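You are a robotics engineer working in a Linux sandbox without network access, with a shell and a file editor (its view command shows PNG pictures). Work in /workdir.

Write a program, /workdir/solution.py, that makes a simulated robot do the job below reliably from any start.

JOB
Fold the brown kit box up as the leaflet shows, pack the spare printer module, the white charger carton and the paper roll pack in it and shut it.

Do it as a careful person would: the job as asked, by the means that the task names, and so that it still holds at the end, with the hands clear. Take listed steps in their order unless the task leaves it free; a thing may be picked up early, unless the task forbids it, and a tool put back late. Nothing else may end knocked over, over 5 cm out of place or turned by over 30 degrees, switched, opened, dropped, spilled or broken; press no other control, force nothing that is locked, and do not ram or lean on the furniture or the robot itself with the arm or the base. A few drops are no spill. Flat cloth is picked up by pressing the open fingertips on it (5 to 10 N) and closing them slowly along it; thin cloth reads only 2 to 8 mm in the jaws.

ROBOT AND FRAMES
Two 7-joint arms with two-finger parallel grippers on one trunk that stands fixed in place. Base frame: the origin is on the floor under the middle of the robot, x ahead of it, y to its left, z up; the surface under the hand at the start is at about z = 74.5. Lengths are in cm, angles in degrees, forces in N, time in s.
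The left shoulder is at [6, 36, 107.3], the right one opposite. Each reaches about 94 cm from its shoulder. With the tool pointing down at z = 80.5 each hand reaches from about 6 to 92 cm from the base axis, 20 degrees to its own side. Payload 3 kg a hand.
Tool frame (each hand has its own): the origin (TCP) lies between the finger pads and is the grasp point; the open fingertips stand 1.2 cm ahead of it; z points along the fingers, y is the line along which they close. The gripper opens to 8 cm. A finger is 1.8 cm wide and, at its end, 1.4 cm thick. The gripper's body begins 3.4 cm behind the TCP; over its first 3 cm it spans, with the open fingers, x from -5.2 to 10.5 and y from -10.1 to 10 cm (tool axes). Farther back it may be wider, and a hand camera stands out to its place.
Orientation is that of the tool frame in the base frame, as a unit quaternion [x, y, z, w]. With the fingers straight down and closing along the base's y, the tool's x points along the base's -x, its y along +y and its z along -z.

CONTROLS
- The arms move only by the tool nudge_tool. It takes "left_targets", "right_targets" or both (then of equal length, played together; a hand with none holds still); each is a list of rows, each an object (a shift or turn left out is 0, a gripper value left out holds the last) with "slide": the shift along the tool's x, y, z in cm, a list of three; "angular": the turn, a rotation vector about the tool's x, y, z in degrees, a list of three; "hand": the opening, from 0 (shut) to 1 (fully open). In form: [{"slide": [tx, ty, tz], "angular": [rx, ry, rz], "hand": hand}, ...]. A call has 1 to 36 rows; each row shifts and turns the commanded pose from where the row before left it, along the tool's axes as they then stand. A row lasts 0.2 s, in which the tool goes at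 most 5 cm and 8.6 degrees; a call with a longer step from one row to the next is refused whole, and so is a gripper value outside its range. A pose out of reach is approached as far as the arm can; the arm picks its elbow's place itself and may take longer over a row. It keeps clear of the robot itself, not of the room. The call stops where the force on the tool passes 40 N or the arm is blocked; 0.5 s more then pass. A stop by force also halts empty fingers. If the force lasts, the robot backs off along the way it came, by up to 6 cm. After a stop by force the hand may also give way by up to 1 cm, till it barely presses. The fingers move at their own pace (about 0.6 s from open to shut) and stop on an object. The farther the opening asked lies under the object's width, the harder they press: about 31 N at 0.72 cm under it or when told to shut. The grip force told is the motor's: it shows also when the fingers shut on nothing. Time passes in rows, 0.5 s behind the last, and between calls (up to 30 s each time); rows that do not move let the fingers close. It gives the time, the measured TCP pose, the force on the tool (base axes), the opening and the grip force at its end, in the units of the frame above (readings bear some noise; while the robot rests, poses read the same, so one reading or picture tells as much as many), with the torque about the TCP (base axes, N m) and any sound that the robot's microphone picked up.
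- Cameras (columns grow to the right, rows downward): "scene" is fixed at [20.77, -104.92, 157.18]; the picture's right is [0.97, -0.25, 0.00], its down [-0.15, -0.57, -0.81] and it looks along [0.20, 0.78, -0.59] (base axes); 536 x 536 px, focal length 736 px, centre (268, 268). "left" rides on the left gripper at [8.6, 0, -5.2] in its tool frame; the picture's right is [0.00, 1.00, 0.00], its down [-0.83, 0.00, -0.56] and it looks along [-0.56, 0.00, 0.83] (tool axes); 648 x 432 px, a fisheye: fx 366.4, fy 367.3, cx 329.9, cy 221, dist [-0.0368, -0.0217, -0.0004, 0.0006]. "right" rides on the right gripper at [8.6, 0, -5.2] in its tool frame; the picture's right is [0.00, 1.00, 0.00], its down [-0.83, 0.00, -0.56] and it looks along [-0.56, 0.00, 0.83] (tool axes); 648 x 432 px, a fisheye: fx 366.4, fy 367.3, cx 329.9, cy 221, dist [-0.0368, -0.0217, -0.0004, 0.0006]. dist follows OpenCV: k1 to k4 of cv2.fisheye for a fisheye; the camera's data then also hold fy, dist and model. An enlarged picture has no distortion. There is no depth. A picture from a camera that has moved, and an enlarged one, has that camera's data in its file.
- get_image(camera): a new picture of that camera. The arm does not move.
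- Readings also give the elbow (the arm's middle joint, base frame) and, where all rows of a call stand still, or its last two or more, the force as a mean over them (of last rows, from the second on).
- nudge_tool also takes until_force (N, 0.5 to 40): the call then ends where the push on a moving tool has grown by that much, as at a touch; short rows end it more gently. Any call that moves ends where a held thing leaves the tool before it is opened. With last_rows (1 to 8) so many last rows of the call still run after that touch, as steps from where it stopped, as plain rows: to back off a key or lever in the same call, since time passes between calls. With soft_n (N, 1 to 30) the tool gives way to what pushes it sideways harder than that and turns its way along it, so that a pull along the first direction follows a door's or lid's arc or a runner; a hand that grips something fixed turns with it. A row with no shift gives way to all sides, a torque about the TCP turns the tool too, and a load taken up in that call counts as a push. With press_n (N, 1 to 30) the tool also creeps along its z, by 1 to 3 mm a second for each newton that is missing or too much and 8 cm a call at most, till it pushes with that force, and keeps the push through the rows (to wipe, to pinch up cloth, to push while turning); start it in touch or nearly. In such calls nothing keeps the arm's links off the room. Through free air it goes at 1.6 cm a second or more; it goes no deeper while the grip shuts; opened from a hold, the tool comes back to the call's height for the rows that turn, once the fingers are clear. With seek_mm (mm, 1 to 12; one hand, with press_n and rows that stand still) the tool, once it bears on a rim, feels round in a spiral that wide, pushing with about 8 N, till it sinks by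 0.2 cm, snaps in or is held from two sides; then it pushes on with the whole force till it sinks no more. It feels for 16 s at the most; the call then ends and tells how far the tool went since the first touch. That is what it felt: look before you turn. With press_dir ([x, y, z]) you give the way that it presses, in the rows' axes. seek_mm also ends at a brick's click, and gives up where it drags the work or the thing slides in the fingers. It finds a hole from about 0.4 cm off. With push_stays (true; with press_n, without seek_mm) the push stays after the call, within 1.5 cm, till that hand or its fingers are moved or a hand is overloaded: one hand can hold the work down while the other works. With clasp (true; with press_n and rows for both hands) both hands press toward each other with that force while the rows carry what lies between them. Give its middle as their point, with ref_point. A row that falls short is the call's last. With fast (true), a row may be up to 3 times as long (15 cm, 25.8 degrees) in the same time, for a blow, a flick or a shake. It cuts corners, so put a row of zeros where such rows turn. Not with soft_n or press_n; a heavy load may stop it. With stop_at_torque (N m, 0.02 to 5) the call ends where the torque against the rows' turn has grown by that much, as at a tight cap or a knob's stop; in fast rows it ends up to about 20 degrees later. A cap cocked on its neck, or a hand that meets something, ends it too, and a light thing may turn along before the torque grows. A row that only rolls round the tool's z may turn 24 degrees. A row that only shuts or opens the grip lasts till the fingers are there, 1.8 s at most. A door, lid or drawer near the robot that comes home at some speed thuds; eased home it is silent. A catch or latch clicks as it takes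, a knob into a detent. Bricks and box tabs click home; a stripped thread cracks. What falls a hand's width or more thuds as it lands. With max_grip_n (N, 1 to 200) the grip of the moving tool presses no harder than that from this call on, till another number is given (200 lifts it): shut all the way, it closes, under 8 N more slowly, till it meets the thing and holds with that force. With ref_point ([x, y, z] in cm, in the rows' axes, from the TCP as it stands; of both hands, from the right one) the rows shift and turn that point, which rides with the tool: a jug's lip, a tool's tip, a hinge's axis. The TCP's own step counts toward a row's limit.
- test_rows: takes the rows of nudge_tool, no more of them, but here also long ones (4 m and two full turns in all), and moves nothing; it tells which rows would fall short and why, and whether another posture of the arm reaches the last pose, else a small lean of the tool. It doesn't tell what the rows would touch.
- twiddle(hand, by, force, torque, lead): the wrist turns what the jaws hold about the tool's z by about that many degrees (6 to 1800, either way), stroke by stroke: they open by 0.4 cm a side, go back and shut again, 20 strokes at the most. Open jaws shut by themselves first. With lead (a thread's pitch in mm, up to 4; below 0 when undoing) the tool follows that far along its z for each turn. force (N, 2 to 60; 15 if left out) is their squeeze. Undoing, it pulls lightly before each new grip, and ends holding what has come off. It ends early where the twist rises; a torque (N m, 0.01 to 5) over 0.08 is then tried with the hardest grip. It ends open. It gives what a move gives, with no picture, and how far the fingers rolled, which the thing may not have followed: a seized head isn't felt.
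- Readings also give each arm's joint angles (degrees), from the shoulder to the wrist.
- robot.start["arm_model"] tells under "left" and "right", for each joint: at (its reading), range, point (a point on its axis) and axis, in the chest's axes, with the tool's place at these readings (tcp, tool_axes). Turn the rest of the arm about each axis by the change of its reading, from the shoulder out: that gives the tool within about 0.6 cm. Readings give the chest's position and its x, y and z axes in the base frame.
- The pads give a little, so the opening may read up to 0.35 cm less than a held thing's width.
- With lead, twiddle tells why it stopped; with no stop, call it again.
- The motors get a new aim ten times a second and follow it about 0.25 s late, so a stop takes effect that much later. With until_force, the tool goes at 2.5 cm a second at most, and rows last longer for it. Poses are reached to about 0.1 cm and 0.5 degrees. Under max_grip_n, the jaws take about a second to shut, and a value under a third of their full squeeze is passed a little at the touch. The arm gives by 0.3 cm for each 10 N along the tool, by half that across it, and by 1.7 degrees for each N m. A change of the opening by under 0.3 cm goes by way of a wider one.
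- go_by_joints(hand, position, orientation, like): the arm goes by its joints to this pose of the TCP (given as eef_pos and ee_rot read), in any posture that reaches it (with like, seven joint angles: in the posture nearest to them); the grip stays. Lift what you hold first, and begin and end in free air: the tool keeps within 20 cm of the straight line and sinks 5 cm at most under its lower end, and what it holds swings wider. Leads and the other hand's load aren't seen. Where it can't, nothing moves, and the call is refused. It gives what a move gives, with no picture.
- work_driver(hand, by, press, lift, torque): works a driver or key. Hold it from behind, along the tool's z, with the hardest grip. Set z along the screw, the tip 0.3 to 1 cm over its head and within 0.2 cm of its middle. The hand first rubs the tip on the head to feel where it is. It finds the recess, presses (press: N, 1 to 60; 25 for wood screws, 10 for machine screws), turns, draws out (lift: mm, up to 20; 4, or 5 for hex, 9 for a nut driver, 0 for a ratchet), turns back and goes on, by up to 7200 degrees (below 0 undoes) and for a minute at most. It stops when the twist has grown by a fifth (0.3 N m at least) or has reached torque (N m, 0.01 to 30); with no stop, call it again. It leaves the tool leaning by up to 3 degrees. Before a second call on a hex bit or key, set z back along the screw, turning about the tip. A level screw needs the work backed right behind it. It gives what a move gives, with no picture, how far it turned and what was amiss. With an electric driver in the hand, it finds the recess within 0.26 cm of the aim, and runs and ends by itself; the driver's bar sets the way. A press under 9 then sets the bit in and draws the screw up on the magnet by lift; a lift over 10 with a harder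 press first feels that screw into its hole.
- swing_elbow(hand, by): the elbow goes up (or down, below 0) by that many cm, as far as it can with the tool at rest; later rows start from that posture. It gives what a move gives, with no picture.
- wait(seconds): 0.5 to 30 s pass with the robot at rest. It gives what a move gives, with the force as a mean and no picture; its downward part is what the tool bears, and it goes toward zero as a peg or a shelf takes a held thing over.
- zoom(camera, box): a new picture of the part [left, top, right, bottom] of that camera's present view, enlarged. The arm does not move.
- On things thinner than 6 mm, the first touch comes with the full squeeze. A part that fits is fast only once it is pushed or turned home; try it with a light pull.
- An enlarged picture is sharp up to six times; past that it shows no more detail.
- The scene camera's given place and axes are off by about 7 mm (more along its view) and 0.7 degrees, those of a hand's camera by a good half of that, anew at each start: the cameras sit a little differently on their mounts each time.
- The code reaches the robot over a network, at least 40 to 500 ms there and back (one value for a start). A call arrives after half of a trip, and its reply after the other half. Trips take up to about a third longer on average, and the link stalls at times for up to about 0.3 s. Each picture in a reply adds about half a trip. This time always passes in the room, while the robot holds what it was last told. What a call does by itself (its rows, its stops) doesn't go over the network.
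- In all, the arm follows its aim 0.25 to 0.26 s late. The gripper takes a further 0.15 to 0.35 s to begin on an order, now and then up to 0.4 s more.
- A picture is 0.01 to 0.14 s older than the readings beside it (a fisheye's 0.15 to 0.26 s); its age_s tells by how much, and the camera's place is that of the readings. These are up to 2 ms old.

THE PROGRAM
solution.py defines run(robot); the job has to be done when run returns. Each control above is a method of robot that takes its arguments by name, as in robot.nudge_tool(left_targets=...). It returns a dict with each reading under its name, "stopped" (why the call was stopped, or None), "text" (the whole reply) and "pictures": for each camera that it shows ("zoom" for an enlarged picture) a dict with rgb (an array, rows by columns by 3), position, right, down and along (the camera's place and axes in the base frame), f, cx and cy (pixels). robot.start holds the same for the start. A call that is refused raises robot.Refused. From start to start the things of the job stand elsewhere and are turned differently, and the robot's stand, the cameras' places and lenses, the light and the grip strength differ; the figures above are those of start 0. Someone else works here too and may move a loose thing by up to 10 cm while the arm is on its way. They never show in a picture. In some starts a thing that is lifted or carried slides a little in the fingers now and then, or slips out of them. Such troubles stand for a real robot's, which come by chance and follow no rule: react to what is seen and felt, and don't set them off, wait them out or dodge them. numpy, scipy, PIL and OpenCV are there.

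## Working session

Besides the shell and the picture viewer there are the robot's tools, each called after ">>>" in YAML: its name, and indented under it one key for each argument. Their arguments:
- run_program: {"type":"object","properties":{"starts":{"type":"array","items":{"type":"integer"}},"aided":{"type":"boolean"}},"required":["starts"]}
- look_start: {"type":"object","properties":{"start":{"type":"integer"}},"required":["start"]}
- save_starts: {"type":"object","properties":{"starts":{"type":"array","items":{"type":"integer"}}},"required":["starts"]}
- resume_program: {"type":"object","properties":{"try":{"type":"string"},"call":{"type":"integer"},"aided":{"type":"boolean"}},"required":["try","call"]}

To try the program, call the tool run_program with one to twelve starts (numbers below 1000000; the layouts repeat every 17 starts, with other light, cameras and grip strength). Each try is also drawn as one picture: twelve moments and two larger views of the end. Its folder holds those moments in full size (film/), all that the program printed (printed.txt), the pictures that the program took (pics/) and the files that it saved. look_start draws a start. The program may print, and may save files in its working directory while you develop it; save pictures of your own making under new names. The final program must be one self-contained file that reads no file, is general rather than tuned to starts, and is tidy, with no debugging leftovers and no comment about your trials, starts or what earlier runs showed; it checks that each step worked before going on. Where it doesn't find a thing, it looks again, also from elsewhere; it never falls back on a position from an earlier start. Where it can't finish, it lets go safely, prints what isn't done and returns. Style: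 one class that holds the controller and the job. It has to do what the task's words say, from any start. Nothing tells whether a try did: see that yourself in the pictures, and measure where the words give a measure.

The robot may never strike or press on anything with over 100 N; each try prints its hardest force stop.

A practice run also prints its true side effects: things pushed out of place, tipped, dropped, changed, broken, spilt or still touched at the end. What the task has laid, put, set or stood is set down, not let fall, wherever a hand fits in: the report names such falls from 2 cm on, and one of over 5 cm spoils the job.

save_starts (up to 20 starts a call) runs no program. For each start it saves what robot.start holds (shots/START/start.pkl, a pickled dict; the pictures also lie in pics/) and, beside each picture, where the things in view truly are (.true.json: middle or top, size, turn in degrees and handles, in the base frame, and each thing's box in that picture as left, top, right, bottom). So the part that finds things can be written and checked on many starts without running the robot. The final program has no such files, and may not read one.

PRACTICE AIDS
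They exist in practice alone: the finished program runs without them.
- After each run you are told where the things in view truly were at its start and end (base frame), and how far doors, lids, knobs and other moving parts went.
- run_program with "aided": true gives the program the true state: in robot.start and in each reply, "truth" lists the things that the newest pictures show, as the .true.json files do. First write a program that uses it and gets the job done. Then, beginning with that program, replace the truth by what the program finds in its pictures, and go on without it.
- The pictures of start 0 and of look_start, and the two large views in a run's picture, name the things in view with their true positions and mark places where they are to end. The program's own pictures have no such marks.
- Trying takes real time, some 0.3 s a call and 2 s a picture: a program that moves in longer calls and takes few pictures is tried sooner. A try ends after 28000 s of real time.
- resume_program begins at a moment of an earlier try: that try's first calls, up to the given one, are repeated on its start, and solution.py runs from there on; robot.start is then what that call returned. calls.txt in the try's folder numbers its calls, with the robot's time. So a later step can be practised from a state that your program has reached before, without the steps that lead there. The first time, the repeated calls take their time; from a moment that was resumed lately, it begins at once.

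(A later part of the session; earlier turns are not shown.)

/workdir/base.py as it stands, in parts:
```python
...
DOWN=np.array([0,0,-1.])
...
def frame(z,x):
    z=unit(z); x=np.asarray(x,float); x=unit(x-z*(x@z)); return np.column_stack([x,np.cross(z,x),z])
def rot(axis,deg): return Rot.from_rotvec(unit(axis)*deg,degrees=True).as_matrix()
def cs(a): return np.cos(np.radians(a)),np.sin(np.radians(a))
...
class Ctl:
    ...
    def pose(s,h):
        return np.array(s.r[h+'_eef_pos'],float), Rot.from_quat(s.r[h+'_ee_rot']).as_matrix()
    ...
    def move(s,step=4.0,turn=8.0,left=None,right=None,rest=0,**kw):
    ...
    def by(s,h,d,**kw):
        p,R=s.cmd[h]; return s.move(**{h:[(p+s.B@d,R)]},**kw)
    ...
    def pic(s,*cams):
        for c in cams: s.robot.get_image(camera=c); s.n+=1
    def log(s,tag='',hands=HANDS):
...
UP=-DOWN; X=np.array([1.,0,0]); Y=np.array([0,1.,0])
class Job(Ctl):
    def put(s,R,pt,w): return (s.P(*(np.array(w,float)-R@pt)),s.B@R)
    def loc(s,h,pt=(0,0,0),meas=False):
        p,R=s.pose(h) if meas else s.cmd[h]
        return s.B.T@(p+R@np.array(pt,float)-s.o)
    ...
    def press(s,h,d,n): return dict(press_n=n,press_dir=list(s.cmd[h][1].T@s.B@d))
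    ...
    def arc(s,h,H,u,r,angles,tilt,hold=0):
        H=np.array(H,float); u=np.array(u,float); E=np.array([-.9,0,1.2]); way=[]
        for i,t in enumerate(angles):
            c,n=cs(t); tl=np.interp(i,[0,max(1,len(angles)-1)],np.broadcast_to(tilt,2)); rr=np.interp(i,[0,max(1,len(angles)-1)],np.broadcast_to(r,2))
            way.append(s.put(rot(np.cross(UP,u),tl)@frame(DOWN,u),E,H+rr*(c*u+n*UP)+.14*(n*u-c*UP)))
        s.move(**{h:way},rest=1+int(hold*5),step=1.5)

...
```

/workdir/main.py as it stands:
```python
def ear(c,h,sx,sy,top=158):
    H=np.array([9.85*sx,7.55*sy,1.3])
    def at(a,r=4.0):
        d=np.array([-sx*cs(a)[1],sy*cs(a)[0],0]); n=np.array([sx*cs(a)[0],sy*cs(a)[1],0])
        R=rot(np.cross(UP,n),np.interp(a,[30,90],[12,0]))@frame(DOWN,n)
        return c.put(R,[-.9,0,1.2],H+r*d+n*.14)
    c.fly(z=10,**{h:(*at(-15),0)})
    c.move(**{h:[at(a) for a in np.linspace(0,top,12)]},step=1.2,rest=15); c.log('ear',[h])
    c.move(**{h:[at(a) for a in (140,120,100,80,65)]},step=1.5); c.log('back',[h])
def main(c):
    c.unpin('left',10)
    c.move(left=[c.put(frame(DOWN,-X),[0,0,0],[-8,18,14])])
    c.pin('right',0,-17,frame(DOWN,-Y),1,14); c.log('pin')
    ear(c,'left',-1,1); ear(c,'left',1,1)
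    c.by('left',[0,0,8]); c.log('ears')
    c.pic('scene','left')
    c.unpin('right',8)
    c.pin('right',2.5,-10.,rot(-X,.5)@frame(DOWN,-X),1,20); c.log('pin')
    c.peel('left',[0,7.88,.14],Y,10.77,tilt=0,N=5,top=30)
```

>>> resume_program:
  try: "023_start0"
  call: 44
  aided: true

```text
start 0: the program ran to its end; ended at 108 s after 8 calls; force stops 2, the hardest at 40 N; side effects: kit box lid is still touched; picture: runs/025_start0/film.png
truly, at the start (base frame, cm): brown kit box middle [42.0, -9.6, 74.6], turned 175.0 degrees; spare printer module middle [67.0, 12.7, 76.1], turned 109.0 degrees; brown kit box inside top [42.0, -9.8, 74.8], turned 175.0 degrees; white charger carton middle [32.3, 21.2, 75.9], turned -143.0 degrees; paper roll pack middle [46.4, 25.8, 76.0], turned 125.0 degrees; leaflet middle [75.0, -16.0, 87.8], turned -83.0 degrees; brown kit box left back ear middle [53.3, -21.1, 74.6], turned to 0.0 degrees (shut 90.0, open 0.0); brown kit box left side middle [54.2, -10.7, 74.6], turned to 0.0 degrees (shut 90.0, open 0.0); brown kit box left lid wing middle [51.4, -31.3, 74.6], turned to 0.0 degrees (shut 90.0, open 0.0); brown kit box back wall middle [41.1, -20.1, 74.6], turned to -0.0 degrees (shut 90.0, open 0.0); brown kit box left front ear middle [55.1, -0.2, 74.6], turned to -0.0 degrees (shut 90.0, open 0.0); marker pen middle [81.8, 22.0, 75.4], turned 160.0 degrees; brown kit box lid middle [40.3, -30.0, 74.6], turned to 0.0 degrees (shut 90.0, open 0.0); brown kit box front wall middle [43.0, 0.8, 74.6], turned to -0.0 degrees (shut 90.0, open 0.0); brown kit box lid flap middle [39.4, -39.4, 74.6], turned to 0.0 degrees (shut 90.0, open 0.0); brown kit box wall top middle [43.2, 3.7, 74.6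], turned to -0.0 degrees (shut 90.0, open 0.0)
truly, at the end (base frame, cm): brown kit box middle [42.1, -15.8, 74.7], turned 173.0 degrees; spare printer module middle [67.0, 12.7, 76.1], turned 109.0 degrees; brown kit box inside top [42.1, -16.0, 74.8], turned 173.0 degrees; paper roll pack middle [46.4, 25.8, 76.0], turned 125.0 degrees; brown kit box lid middle [39.6, -36.1, 74.6], turned to 0.6 degrees (shut 90.0, open 0.0); brown kit box right front ear middle [33.4, -4.1, 77.2], turned to 1.3 degrees (shut 90.0, open 0.0); brown kit box back wall middle [40.8, -26.2, 74.7], turned to -0.7 degrees (shut 90.0, open 0.0); brown kit box right side middle [32.1, -14.5, 77.2], turned to 80.0 degrees (shut 90.0, open 0.0); brown kit box left lid wing middle [50.6, -37.7, 74.7], turned to 0.1 degrees (shut 90.0, open 0.0); brown kit box right lid wing middle [28.5, -35.0, 74.7], turned to 0.2 degrees (shut 90.0, open 0.0); brown kit box left back ear middle [50.9, -27.4, 77.2], turned to -1.8 degrees (shut 90.0, open 0.0); brown kit box right back ear middle [30.8, -24.9, 77.2], turned to -0.8 degrees (shut 90.0, open 0.0); brown kit box lid flap middle [38.4, -45.5, 74.7], turned to 0.0 degrees (shut 90.0, open 0.0); brown kit box front wall middle [43.4, -5.4, 74.7], turned to 0.3 degrees (shut 90.0, open 0.0); brown kit box wall top middle [43.7, -2.5, 74.7], turned to 0.0 degrees (shut 90.0, open 0.0); brown kit box inner wall middle [44.1, 0.3, 74.7], turned to 0.0 degrees (shut 90.0, open 0.0)
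truly, parts that move: brown kit box left back ear turns from 90 (shut) to 0 (open) degrees: 0 at the start, -1.8 to 0 on the way, -1.8 at the end; brown kit box left side turns from 90 (shut) to 0 (open) degrees: 0 at the start, 0 to 81.3 on the way, 81.3 at the end; brown kit box left lid wing turns from 90 (shut) to 0 (open) degrees: 0 at the start, 0 to 0.1 on the way, 0.1 at the end; brown kit box back wall turns from 90 (shut) to 0 (open) degrees: -0 at the start, -0.8 to -0 on the way, -0.7 at the end; brown kit box left front ear turns from 90 (shut) to 0 (open) degrees: -0 at the start, -3.7 to -0 on the way, -3.7 at the end; brown kit box lid turns from 90 (shut) to 0 (open) degrees: 0 at the start, 0 to 0.6 on the way, 0.6 at the end; brown kit box front wall turns from 90 (shut) to 0 (open) degrees: -0 at the start, -0 to 0.3 on the way, 0.3 at the end; brown kit box lid flap turns from 90 (shut) to 0 (open) degrees: 0 at the start, 0 to 0 on the way, 0 at the end
#7 106 pin l[-8.11 17.76 14.05] F[ 0.1 -0.   0. ] r[  0.11 -17.07   1.52] F[-3.2 -1.  14. ] box[0.  0.  0.2] 173 t0 lbe=-2 rbe=-1 rfe=-1 
STOP stopped in row 7 (left hand): the force on the tool passed its limit at 40 N (the readings are from after the stop); the commanded pose is now the measured one
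#8 108  l[-12.06  10.86   5.75] F[-0.1  1.1  0.5] r[  0.13 -17.03   1.53] F[-4.7 -0.7  9.7] box[ 0.1 -0.1  0.2] 173 t0 bw=-1 lbe=-2 l=1 rbe=-1 rfe=3 rs=80 stop
HALT
```

```bash
cd /workdir && python3 - <<'E'
s=open('main.py').read()
s=s.replace("def at(a,r=4.0):","def at(a,off=0,r=4.0):").replace("H+r*d+n*.14)","H+r*d+n*(.14+off))").replace("(*at(-15),0)","(*at(0,2),0)")
open('main.py','w').write(s)
E
cat base.py main.py > solution.py
```

```text
(no output)
```

>>> resume_program:
  try: "023_start0"
  call: 44
  aided: true

```text
start 0: the program ran to its end; ended at 168 s after 34 calls; force stops 1, the hardest at 40 N; side effects: kit box is still touched; kit box lid is still touched; picture: runs/026_start0/film.png
truly, at the start (base frame, cm): brown kit box middle [42.0, -9.6, 74.6], turned 175.0 degrees; spare printer module middle [67.0, 12.7, 76.1], turned 109.0 degrees; brown kit box inside top [42.0, -9.8, 74.8], turned 175.0 degrees; white charger carton middle [32.3, 21.2, 75.9], turned -143.0 degrees; paper roll pack middle [46.4, 25.8, 76.0], turned 125.0 degrees; leaflet middle [75.0, -16.0, 87.8], turned -83.0 degrees; brown kit box left back ear middle [53.3, -21.1, 74.6], turned to 0.0 degrees (shut 90.0, open 0.0); brown kit box left side middle [54.2, -10.7, 74.6], turned to 0.0 degrees (shut 90.0, open 0.0); brown kit box left lid wing middle [51.4, -31.3, 74.6], turned to 0.0 degrees (shut 90.0, open 0.0); brown kit box back wall middle [41.1, -20.1, 74.6], turned to -0.0 degrees (shut 90.0, open 0.0); brown kit box left front ear middle [55.1, -0.2, 74.6], turned to -0.0 degrees (shut 90.0, open 0.0); marker pen middle [81.8, 22.0, 75.4], turned 160.0 degrees; brown kit box lid middle [40.3, -30.0, 74.6], turned to 0.0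 degrees (shut 90.0, open 0.0); brown kit box front wall middle [43.0, 0.8, 74.6], turned to -0.0 degrees (shut 90.0, open 0.0); brown kit box lid flap middle [39.4, -39.4, 74.6], turned to 0.0 degrees (shut 90.0, open 0.0); brown kit box wall top middle [43.2, 3.7, 74.6], turned to -0.0 degrees (shut 90.0, open 0.0)
truly, at the end (base frame, cm): brown kit box middle [42.0, -15.7, 74.6], turned 173.0 degrees; spare printer module middle [67.0, 12.7, 76.1], turned 109.0 degrees; brown kit box inside top [42.0, -15.9, 74.8], turned 173.0 degrees; white charger carton middle [32.3, 21.2, 75.9], turned -143.0 degrees; brown kit box back wall middle [40.8, -26.1, 74.6], turned to 0.0 degrees (shut 90.0, open 0.0); brown kit box inner wall middle [43.9, 0.4, 74.9], turned to -0.1 degrees (shut 90.0, open 0.0); brown kit box wall top middle [43.6, -2.4, 74.9], turned to -0.5 degrees (shut 90.0, open 0.0); brown kit box left back ear middle [51.1, -27.3, 77.1], turned to -1.8 degrees (shut 90.0, open 0.0); brown kit box front wall middle [43.3, -5.3, 74.7], turned to 2.2 degrees (shut 90.0, open 0.0); brown kit box lid middle [39.6, -36.0, 74.6], turned to -0.0 degrees (shut 90.0, open 0.0); brown kit box left side middle [52.2, -16.9, 77.1], turned to 74.9 degrees (shut 90.0, open 0.0); brown kit box right back ear middle [30.4, -24.8, 77.1], turned to -0.8 degrees (shut 90.0, open 0.0); brown kit box left front ear middle [50.3, -9.0, 77.9], turned to 89.1 degrees (shut 90.0, open 0.0); brown kit box right front ear middle [35.4, -7.3, 77.9], turned to 91.1 degrees (shut 90.0, open 0.0); brown kit box left lid wing middle [50.6, -37.6, 74.7], turned to 0.2 degrees (shut 90.0, open 0.0); brown kit box right side middle [31.7, -14.5, 77.1], turned to 73.7 degrees (shut 90.0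, open 0.0)
truly, parts that move: brown kit box left back ear turns from 90 (shut) to 0 (open) degrees: 0 at the start, -1.8 to 0 on the way, -1.8 at the end; brown kit box left side turns from 90 (shut) to 0 (open) degrees: 0 at the start, 0 to 81.3 on the way, 74.9 at the end; brown kit box left lid wing turns from 90 (shut) to 0 (open) degrees: 0 at the start, 0 to 0.2 on the way, 0.2 at the end; brown kit box back wall turns from 90 (shut) to 0 (open) degrees: -0 at the start, -0.1 to -0 on the way, 0 at the end; brown kit box left front ear turns from 90 (shut) to 0 (open) degrees: -0 at the start, -3.7 to 155.6 on the way, 89.1 at the end; brown kit box lid turns from 90 (shut) to 0 (open) degrees: 0 at the start, 0 to 0.1 on the way, -0 at the end; brown kit box front wall turns from 90 (shut) to 0 (open) degrees: -0 at the start, -0 to 2.2 on the way, 2.2 at the end; brown kit box lid flap turns from 90 (shut) to 0 (open) degrees: 0 at the start, 0 to 0 on the way, 0 at the end
#7 106 pin l[-8.14 17.75 13.99] F[ 0.3 -0.1  0.2] r[  0.06 -17.1    1.51] F[-2.6 -1.2 14. ] box[0.  0.  0.2] 173 t0 lbe=-2 rbe=-1 rfe=-1 
#11 119 ear l[-7.51  4.1   2.67] F[ 0.7  0.4 -0.2] box[0.  0.  0.1] 173 t0 lbe=-2 rbe=-1 rfe=159 rs=75 
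#12 122 back l[-6.86 10.28  2.49] F[-0.1 -0.4  0.1] box[0.  0.  0.2] 173 t0 lbe=-2 rbe=-1 rfe=91 rs=74 
#16 137 ear l[7.24 4.3  2.57] F[-0.5  0.   0.1] box[0.  0.  0.2] 173 t0 lbe=-2 lfe=156 ls=72 rbe=-1 
#17 141 back l[ 6.6  10.26  2.27] F[ 0.3  0.1 -0.9] box[0.  0.  0.1] 173 t0 lbe=-2 lfe=89 ls=75 rbe=-1 
#18 142 ears l[6.7  9.96 9.89] F[ 0.   0.6 -0.7] ERR0.6,1 r[  0.1  -17.09   1.51] F[-2.6 -1.8 11.1] box[0.  0.  0.2] 173 t0 lbe=-2 lfe=89 ls=75 rbe=-1 
#26 154 pin l[6.74 9.93 9.96] F[-0.2  0.1 -0.1] r[ 2.56 -9.99  1.52] F[-2.3 -3.4 17.9] box[0.  0.  0.1] 173 t0 lbe=-2 lfe=89 ls=75 rbe=-1 rfe=91 
#31 162 edge 0.19 0.16 l[ 0.04 19.61  1.4 ] F[ 0.5  0.9 -0.7] box[0.  0.  0.1] 173 t0 lbe=-2 lfe=89 ls=75 rbe=-1 rfe=91 stop
#32 163 press l[ 0.05 19.56  1.39] F[-1.   3.3  0.3] box[0.  0.  0.1] 173 t0 lbe=-2 lfe=89 ls=75 rbe=-1 rfe=91 
#33 165 walk l[-0.21 19.53  1.61] F[0.5 3.5 0.2] box[0.  0.  0.1] 173 t0 fw=2 iw=1 lbe=-2 lfe=89 ls=75 rbe=-1 rfe=91 wt=1 
   B [-2.39 18.52  0.11]
#34 168 lift l[-0.02 18.27  6.2 ] F[-0.4  0.7  0.6] box[0.  0.  0.1] 173 t0 fw=2 lbe=-2 lfe=89 ls=75 rbe=-1 rfe=91
```

```bash
cd /workdir && cp main.py exp_ears.py && tail -4 runs/026_start0/calls.txt && cat > main.py <<'E'
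def main(c):
    h='left'; u=Y; L=10.77; side=1; gap=2; N=5
    R0=frame(DOWN,u); v=R0[:,1]*side
    a=1.4+gap/2; B=np.array([-.9,-a*side,1.2])
    psi=np.degrees(.26/(2*a)); rho=np.degrees(.6/(2*a))
    def ori(roll,yaw,tl=0): return rot(np.cross(UP,u),tl)@rot(np.cross(u,v),yaw)@rot(np.cross(v,UP),roll)@R0
    c.cmd['right']=c.pose('right')
    C=B+[0,0,-.5]; t0=np.degrees(.6/L); top=30; tp=t0
    for t in np.linspace(t0,top,10)[1:]:
        f=(t-t0)/(top-t0); R=ori(rho*max(0,1-1.5*f),-psi*min(1,3-3*f),0)
        c0=c.loc(h,C)
        c.move(left=[c.put(R,C,c0+L*(u*(cs(t)[0]-cs(tp)[0])+UP*(cs(t)[1]-cs(tp)[1])))],**c.press(h,-u,N)); c.log(f'{t:.0f}',[h]); tp=t
E
cat base.py main.py > solution.py
```

```text
75 161.8 s nudge_tool
76 162.8 s nudge_tool
77 164.9 s nudge_tool
78 167.6 s nudge_tool
```

>>> resume_program:
  try: "026_start0"
  call: 77
  aided: true

```text
start 0: the program ran to its end; ended at 173 s after 9 calls; force stops 1, the hardest at 40 N; side effects: kit box is still touched; kit box inner is still touched; kit box lid is still touched; picture: runs/027_start0/film.png
truly, at the start (base frame, cm): brown kit box middle [42.0, -9.6, 74.6], turned 175.0 degrees; spare printer module middle [67.0, 12.7, 76.1], turned 109.0 degrees; brown kit box inside top [42.0, -9.8, 74.8], turned 175.0 degrees; white charger carton middle [32.3, 21.2, 75.9], turned -143.0 degrees; paper roll pack middle [46.4, 25.8, 76.0], turned 125.0 degrees; leaflet middle [75.0, -16.0, 87.8], turned -83.0 degrees; brown kit box left back ear middle [53.3, -21.1, 74.6], turned to 0.0 degrees (shut 90.0, open 0.0); brown kit box left side middle [54.2, -10.7, 74.6], turned to 0.0 degrees (shut 90.0, open 0.0); brown kit box left lid wing middle [51.4, -31.3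, 74.6], turned to 0.0 degrees (shut 90.0, open 0.0); brown kit box back wall middle [41.1, -20.1, 74.6], turned to -0.0 degrees (shut 90.0, open 0.0); brown kit box left front ear middle [55.1, -0.2, 74.6], turned to -0.0 degrees (shut 90.0, open 0.0); marker pen middle [81.8, 22.0, 75.4], turned 160.0 degrees; brown kit box lid middle [40.3, -30.0, 74.6], turned to 0.0 degrees (shut 90.0, open 0.0); brown kit box front wall middle [43.0, 0.8, 74.6], turned to -0.0 degrees (shut 90.0, open 0.0); brown kit box lid flap middle [39.4, -39.4, 74.6], turned to 0.0 degrees (shut 90.0, open 0.0); brown kit box wall top middle [43.2, 3.7, 74.6], turned to -0.0 degrees (shut 90.0, open 0.0)
truly, at the end (base frame, cm): brown kit box middle [42.0, -15.7, 74.6], turned 173.0 degrees; spare printer module middle [67.0, 12.7, 76.1], turned 109.0 degrees; brown kit box inside top [42.0, -15.9, 74.8], turned 173.0 degrees; white charger carton middle [32.3, 21.2, 75.9], turned -143.0 degrees; brown kit box back wall middle [40.8, -26.1, 74.6], turned to 0.1 degrees (shut 90.0, open 0.0); brown kit box inner wall middle [43.8, -0.6, 78.4], turned to 8.9 degrees (shut 90.0, open 0.0); brown kit box wall top middle [43.6, -2.8, 76.6], turned to 9.9 degrees (shut 90.0, open 0.0); brown kit box left back ear middle [51.1, -27.3, 77.1], turned to -1.8 degrees (shut 90.0, open 0.0); brown kit box front wall middle [43.2, -5.5, 75.6], turned to 20.6 degrees (shut 90.0, open 0.0); brown kit box lid middle [39.6, -36.0, 74.6], turned to -0.0 degrees (shut 90.0, open 0.0); brown kit box left side middle [52.2, -16.9, 77.1], turned to 74.9 degrees (shut 90.0, open 0.0); brown kit box right back ear middle [30.4, -24.8, 77.1], turned to -0.8 degrees (shut 90.0, open 0.0); brown kit box left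 front ear middle [50.3, -9.0, 77.9], turned to 89.1 degrees (shut 90.0, open 0.0); brown kit box right front ear middle [35.4, -7.3, 77.9], turned to 91.1 degrees (shut 90.0, open 0.0); brown kit box left lid wing middle [50.6, -37.6, 74.7], turned to 0.2 degrees (shut 90.0, open 0.0); brown kit box right side middle [31.7, -14.5, 77.1], turned to 73.7 degrees (shut 90.0, open 0.0)
truly, parts that move: brown kit box left back ear turns from 90 (shut) to 0 (open) degrees: 0 at the start, -1.8 to 0 on the way, -1.8 at the end; brown kit box left side turns from 90 (shut) to 0 (open) degrees: 0 at the start, 0 to 81.3 on the way, 74.9 at the end; brown kit box left lid wing turns from 90 (shut) to 0 (open) degrees: 0 at the start, 0 to 0.2 on the way, 0.2 at the end; brown kit box back wall turns from 90 (shut) to 0 (open) degrees: -0 at the start, -0.1 to 0.1 on the way, 0.1 at the end; brown kit box left front ear turns from 90 (shut) to 0 (open) degrees: -0 at the start, -3.7 to 155.6 on the way, 89.1 at the end; brown kit box lid turns from 90 (shut) to 0 (open) degrees: 0 at the start, 0 to 0.1 on the way, -0 at the end; brown kit box front wall turns from 90 (shut) to 0 (open) degrees: -0 at the start, -0 to 20.6 on the way, 20.6 at the end; brown kit box lid flap turns from 90 (shut) to 0 (open) degrees: 0 at the start, 0 to 0 on the way, 0 at the end
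#1 166 6 l[-0.16 19.47  2.15] F[-1.1  5.   0.5] box[0.  0.  0.1] 173 t0 fw=4 iw=2 lbe=-2 lfe=89 ls=75 rbe=-1 rfe=91 wt=2 
#2 167 9 l[-0.15 19.44  2.59] F[-0.6  4.7 -0.4] box[0.  0.  0.1] 173 t0 fw=6 iw=3 lbe=-2 lfe=89 ls=75 rbe=-1 rfe=91 wt=3 
#3 168 12 l[-0.14 19.33  3.07] F[-1.   5.2  0.1] box[0.  0.  0.1] 173 t0 fw=7 iw=4 lbe=-2 lfe=89 ls=75 rbe=-1 rfe=91 wt=4 
#4 168 15 l[-0.1  19.17  3.67] F[-1.   3.8 -0.4] box[0.  0.  0.1] 173 t0 fw=10 iw=5 lbe=-2 lfe=89 ls=75 rbe=-1 rfe=91 wt=6 
#5 169 18 l[-0.11 19.01  4.13] F[0.4 4.8 0.5] box[0.  0.  0.1] 173 t0 fw=11 iw=6 lbe=-2 lfe=89 ls=75 rbe=-1 rfe=91 wt=7 
#6 170 21 l[-0.09 18.83  4.57] F[-0.3  2.6 -0.3] box[0.  0.  0.1] 173 t0 fw=13 iw=8 lbe=-2 lfe=89 ls=75 rbe=-1 rfe=91 wt=9 
#7 171 24 l[-0.07 18.57  5.08] F[ 0.8  2.9 -0.3] box[0.  0.  0.1] 173 t0 fw=15 iw=9 lbe=-2 lfe=89 ls=75 rbe=-1 rfe=91 wt=10 
#8 172 27 l[-0.04 18.3   5.62] F[ 0.8  3.  -0.1] box[0.  0.  0.1] 173 t0 fw=18 iw=9 lbe=-2 lfe=89 ls=75 rbe=-1 rfe=91 wt=10 
#9 173 30 l[-0.03 18.04  6.08] F[-0.2  3.8 -0.2] box[0.  0.  0.1] 173 t0 fw=21 iw=9 lbe=-2 lfe=89 ls=75 rbe=-1 rfe=91 wt=10
```

```bash
cd /workdir && tail -1 runs/027_start0/calls.txt
cat > main.py <<'E'
def chain(t,f,d):
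    e=lambda a:np.array([0,*cs(a)])
    return np.array([0,7.88,.14])+5.12*e(t)+.7*e(t+f/2)+d*e(t+f)+.14*e(t+f-90)
def main(c):
    h='left'; E=[-.9,0,1.2]
    R=lambda tl:rot(-X,tl)@frame(DOWN,Y)
    for seg in ([(25,20,4.7,3),(35,25,4.3,10),(50,32,4,15)],[(65,40,3.7,15),(80,48,3.5,15)],[(88,58,3.5,15),(88,75,3.5,15)]):
        c.move(left=[c.put(R(tl),E,chain(t,f,d)) for t,f,d,tl in seg],step=1.2,rest=1); c.log(str(seg[-1]),[h])
    c.move(left=[c.put(R(15),E,chain(t,f,d)) for t,f,d in ((80,55,3.5),(60,40,3.5),(38,22,3.5))],step=1.5); c.log('rest',[h])
    c.by(h,[0,2,5]); c.log()
    c.pic('scene')
E
cat base.py main.py > solution.py
```

```text
86 172.9 s nudge_tool
```

>>> resume_program:
  try: "027_start0"
  call: 86
  aided: true

```text
start 0: the program ran to its end; ended at 183 s after 6 calls; force stops 0; side effects: kit box is still touched; kit box lid is still touched; picture: runs/028_start0/film.png
truly, at the start (base frame, cm): brown kit box middle [42.0, -9.6, 74.6], turned 175.0 degrees; spare printer module middle [67.0, 12.7, 76.1], turned 109.0 degrees; brown kit box inside top [42.0, -9.8, 74.8], turned 175.0 degrees; white charger carton middle [32.3, 21.2, 75.9], turned -143.0 degrees; paper roll pack middle [46.4, 25.8, 76.0], turned 125.0 degrees; leaflet middle [75.0, -16.0, 87.8], turned -83.0 degrees; brown kit box left back ear middle [53.3, -21.1, 74.6], turned to 0.0 degrees (shut 90.0, open 0.0); brown kit box left side middle [54.2, -10.7, 74.6], turned to 0.0 degrees (shut 90.0, open 0.0); brown kit box left lid wing middle [51.4, -31.3, 74.6], turned to 0.0 degrees (shut 90.0, open 0.0); brown kit box back wall middle [41.1, -20.1, 74.6], turned to -0.0 degrees (shut 90.0, open 0.0); brown kit box left front ear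 middle [55.1, -0.2, 74.6], turned to -0.0 degrees (shut 90.0, open 0.0); marker pen middle [81.8, 22.0, 75.4], turned 160.0 degrees; brown kit box lid middle [40.3, -30.0, 74.6], turned to 0.0 degrees (shut 90.0, open 0.0); brown kit box front wall middle [43.0, 0.8, 74.6], turned to -0.0 degrees (shut 90.0, open 0.0); brown kit box lid flap middle [39.4, -39.4, 74.6], turned to 0.0 degrees (shut 90.0, open 0.0); brown kit box wall top middle [43.2, 3.7, 74.6], turned to -0.0 degrees (shut 90.0, open 0.0)
truly, at the end (base frame, cm): brown kit box middle [42.0, -15.7, 74.6], turned 173.0 degrees; spare printer module middle [67.0, 12.7, 76.1], turned 109.0 degrees; brown kit box inside top [42.0, -15.9, 74.8], turned 173.0 degrees; white charger carton middle [32.3, 21.2, 75.9], turned -143.0 degrees; brown kit box back wall middle [40.8, -26.1, 74.6], turned to 0.0 degrees (shut 90.0, open 0.0); brown kit box inner wall middle [43.5, -3.3, 81.5], turned to 1.4 degrees (shut 90.0, open 0.0); brown kit box left back ear middle [51.3, -27.3, 77.0], turned to -1.8 degrees (shut 90.0, open 0.0); brown kit box wall top middle [43.4, -4.4, 78.9], turned to 13.6 degrees (shut 90.0, open 0.0); brown kit box lid middle [39.6, -36.0, 74.6], turned to -0.0 degrees (shut 90.0, open 0.0); brown kit box left side middle [52.5, -16.9, 77.1], turned to 70.1 degrees (shut 90.0, open 0.0); brown kit box right back ear middle [30.4, -24.8, 77.1], turned to -0.8 degrees (shut 90.0, open 0.0); brown kit box front wall middle [43.1, -6.2, 76.6], turned to 50.2 degrees (shut 90.0, open 0.0); brown kit box left lid wing middle [50.6, -37.6, 74.7], turned to 0.2 degrees (shut 90.0, open 0.0); brown kit box left front ear middle [50.6, -9.1, 78.0], turned to 89.1 degrees (shut 90.0, open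 0.0); brown kit box right side middle [31.6, -14.4, 77.1], turned to 72.0 degrees (shut 90.0, open 0.0); brown kit box right lid wing middle [28.5, -35.0, 74.7], turned to 0.2 degrees (shut 90.0, open 0.0)
truly, parts that move: brown kit box left back ear turns from 90 (shut) to 0 (open) degrees: 0 at the start, -1.8 to 0 on the way, -1.8 at the end; brown kit box left side turns from 90 (shut) to 0 (open) degrees: 0 at the start, 0 to 74.9 on the way, 70.1 at the end; brown kit box left lid wing turns from 90 (shut) to 0 (open) degrees: 0 at the start, 0 to 0.2 on the way, 0.2 at the end; brown kit box back wall turns from 90 (shut) to 0 (open) degrees: -0 at the start, -0 to 0.1 on the way, 0 at the end; brown kit box left front ear turns from 90 (shut) to 0 (open) degrees: -0 at the start, -0 to 128.6 on the way, 89.1 at the end; brown kit box lid turns from 90 (shut) to 0 (open) degrees: 0 at the start, 0 to 0 on the way, -0 at the end; brown kit box front wall turns from 90 (shut) to 0 (open) degrees: -0 at the start, -0 to 99.5 on the way, 50.2 at the end; brown kit box lid flap turns from 90 (shut) to 0 (open) degrees: 0 at the start, 0 to 0 on the way, 0 at the end
#1 175 (50, 32, 4, 15) l[-0.03 13.2   9.65] F[0.  2.1 0.4] box[0.  0.  0.1] 173 t0 fw=57 iw=7 lbe=-2 lfe=89 ls=75 rbe=-1 rs=74 wt=11 
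#2 177 (80, 48, 3.5, 15) l[-0.04  7.62  9.81] F[-0.   0.9  0.9] box[0.  0.  0.1] 173 t0 fw=94 iw=6 lbe=-2 lfe=106 ls=75 rbe=-1 rs=74 wt=10 
#3 178 (88, 75, 3.5, 15) l[-0.01  5.43  8.38] F[ 0.8 -0.4  7.4] box[0.  0.  0.1] 173 t0 fw=100 iw=13 lbe=-2 lfe=129 ls=71 rbe=-1 rs=72 wt=34 
#4 181 rest l[ 0.13 15.32  7.93] F[ 0.  -0.1 -0.2] box[0.  0.  0.1] 173 t0 fw=50 iw=1 lbe=-2 lfe=89 ls=70 rbe=-1 rs=72 wt=14 
#5 182  l[ 0.15 17.32 12.83] F[-0.1 -0.1 -0.2] r[ 2.57 -9.99  1.5 ] F[-1.3 -3.2 19.2] box[0.  0.  0.1] 173 t0 fw=50 iw=1 lbe=-2 lfe=89 ls=70 rbe=-1 rs=72 wt=14
```

```bash
cd /workdir
cat > main.py <<'E'
def main(c):
    w='left'; u=-X; H=[-9.66,5.5,.14]
    c.arc(w,H,u,(4.6,4.2),np.linspace(42,135,14),(5,28)); c.log('arc',[w])
    for a in (146,154,162,170):
        c.arc(w,H,u,4.2,[a-4,a],28,hold=4); c.log(f'arc{a}',[w])
        c.arc(w,H,u,4.2,np.linspace(135,75,4),(28,20)); c.log('back',[w])
        c.arc(w,H,u,4.2,np.linspace(90,135,4),(20,28))
E
cat base.py main.py > solution.py
```

```text
(no output)
```

>>> resume_program:
  try: "023_start0"
  call: 14
  aided: true

```text
start 0: the program ran to its end; ended at 67 s after 13 calls; force stops 0; side effects: kit box is still touched; kit box back is still touched; kit box right side is still touched; kit box right front ear is still touched; picture: runs/029_start0/film.png
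truly, at the start (base frame, cm): brown kit box middle [42.0, -9.6, 74.6], turned 175.0 degrees; spare printer module middle [67.0, 12.7, 76.1], turned 109.0 degrees; brown kit box inside top [42.0, -9.8, 74.8], turned 175.0 degrees; white charger carton middle [32.3, 21.2, 75.9], turned -143.0 degrees; paper roll pack middle [46.4, 25.8, 76.0], turned 125.0 degrees; leaflet middle [75.0, -16.0, 87.8], turned -83.0 degrees; brown kit box left back ear middle [53.3, -21.1, 74.6], turned to 0.0 degrees (shut 90.0, open 0.0); brown kit box left side middle [54.2, -10.7, 74.6], turned to 0.0 degrees (shut 90.0, open 0.0); brown kit box left lid wing middle [51.4, -31.3, 74.6], turned to 0.0 degrees (shut 90.0, open 0.0); brown kit box back wall middle [41.1, -20.1, 74.6], turned to -0.0 degrees (shut 90.0, open 0.0); brown kit box left front ear middle [55.1, -0.2, 74.6], turned to -0.0 degrees (shut 90.0, open 0.0); marker pen middle [81.8, 22.0, 75.4], turned 160.0 degrees; brown kit box lid middle [40.3, -30.0, 74.6], turned to 0.0 degrees (shut 90.0, open 0.0); brown kit box front wall middle [43.0, 0.8, 74.6], turned to -0.0 degrees (shut 90.0, open 0.0); brown kit box lid flap middle [39.4, -39.4, 74.6], turned to 0.0 degrees (shut 90.0, open 0.0); brown kit box wall top middle [43.2, 3.7, 74.6], turned to -0.0 degrees (shut 90.0, open 0.0)
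truly, at the end (base frame, cm): brown kit box middle [42.3, -9.6, 74.6], turned 175.0 degrees; spare printer module middle [67.0, 12.7, 76.1], turned 109.0 degrees; brown kit box inside top [42.3, -9.7, 74.8], turned 175.0 degrees; white charger carton middle [32.3, 21.2, 75.9], turned -143.0 degrees; paper roll pack middle [46.4, 25.8, 76.0], turned 125.0 degrees; brown kit box right front ear middle [34.7, 1.5, 77.2], turned to -21.2 degrees (shut 90.0, open 0.0); brown kit box right side middle [34.5, -8.8, 76.5], turned to 133.9 degrees (shut 90.0, open 0.0); brown kit box back wall middle [41.3, -20.0, 74.6], turned to 0.1 degrees (shut 90.0, open 0.0); brown kit box left side middle [54.5, -10.7, 74.7], turned to 0.1 degrees (shut 90.0, open 0.0); brown kit box left back ear middle [53.5, -21.1, 74.7], turned to 0.1 degrees (shut 90.0, open 0.0); brown kit box front wall middle [43.3, 0.9, 74.7], turned to 0.0 degrees (shut 90.0, open 0.0); brown kit box wall top middle [43.6, 3.7, 74.7], turned to -0.0 degrees (shut 90.0, open 0.0); brown kit box inner wall middle [43.9, 6.6, 74.7], turned to -0.0 degrees (shut 90.0, open 0.0); brown kit box right back ear middle [32.5, -18.7, 77.5], turned to -30.5 degrees (shut 90.0, open 0.0); brown kit box lid middle [40.4, -29.9, 74.7], turned to -0.1 degrees (shut 90.0, open 0.0); brown kit box left front ear middle [55.5, -0.3, 74.7], turned to -0.0 degrees (shut 90.0, open 0.0)
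truly, parts that move: brown kit box left back ear turns from 90 (shut) to 0 (open) degrees: 0 at the start, 0 to 0.1 on the way, 0.1 at the end; brown kit box left side turns from 90 (shut) to 0 (open) degrees: 0 at the start, 0 to 0.1 on the way, 0.1 at the end; brown kit box left lid wing turns from 90 (shut) to 0 (open) degrees: 0 at the start, 0 to 0 on the way, 0 at the end; brown kit box back wall turns from 90 (shut) to 0 (open) degrees: -0 at the start, -0 to 0.1 on the way, 0.1 at the end; brown kit box left front ear turns from 90 (shut) to 0 (open) degrees: -0 at the start, -0 to -0 on the way, -0 at the end; brown kit box lid turns from 90 (shut) to 0 (open) degrees: 0 at the start, -0.1 to 0 on the way, -0.1 at the end; brown kit box front wall turns from 90 (shut) to 0 (open) degrees: -0 at the start, -0 to -0 on the way, 0 at the end; brown kit box lid flap turns from 90 (shut) to 0 (open) degrees: 0 at the start, 0 to 0 on the way, 0 at the end
#1 31 arc l[-8.04  5.38  4.01] F[-2.9  0.7  1.5] box[0.  0.  0.1] 175 t0 rs=134 
#2 36 arc146 l[-7.65  5.38  3.63] F[-7.2  1.9  4.3] box[0.1 0.  0.1] 175 t0 rbe=-14 rfe=-13 rs=141 
#3 38 back l[-12.09   5.5    5.24] F[-0.2 -0.3 -0.2] box[0.1 0.  0.1] 175 t0 rfe=-1 rs=81 
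#5 45 arc154 l[-7.34  5.54  3.29] F[-7.1  3.8 11.1] box[0.1 0.  0.1] 175 t0 rbe=-29 rfe=-28 rs=147 
#6 47 back l[-12.01   5.42   5.19] F[-0.1  0.4  0. ] box[0.1 0.  0.1] 175 t0 rbe=-12 rfe=-11 rs=87 
#8 54 arc162 l[-7.18  5.29  2.87] F[-6.3 -0.7 15.1] ERR0.7,0 box[0.1 0.  0.1] 175 t0 rbe=-54 rfe=-52 rs=153 
#9 56 back l[-12.02   5.36   5.04] F[-0.3  0.7  0.2] box[0.1 0.  0.1] 175 t0 rbe=-26 rfe=-19 rs=91 
#11 63 arc170 l[-7.17  5.31  2.78] F[-11.5   4.   27.8] ERR1.2,0 box[0.1 0.  0.1] 175 t0 rbe=-58 rfe=-52 rs=154 
#12 65 back l[-12.     5.44   5.1 ] F[-0.5  0.6  0.4] box[0.1 0.  0.1] 175 t0 rbe=-30 rfe=-21 rs=92
```

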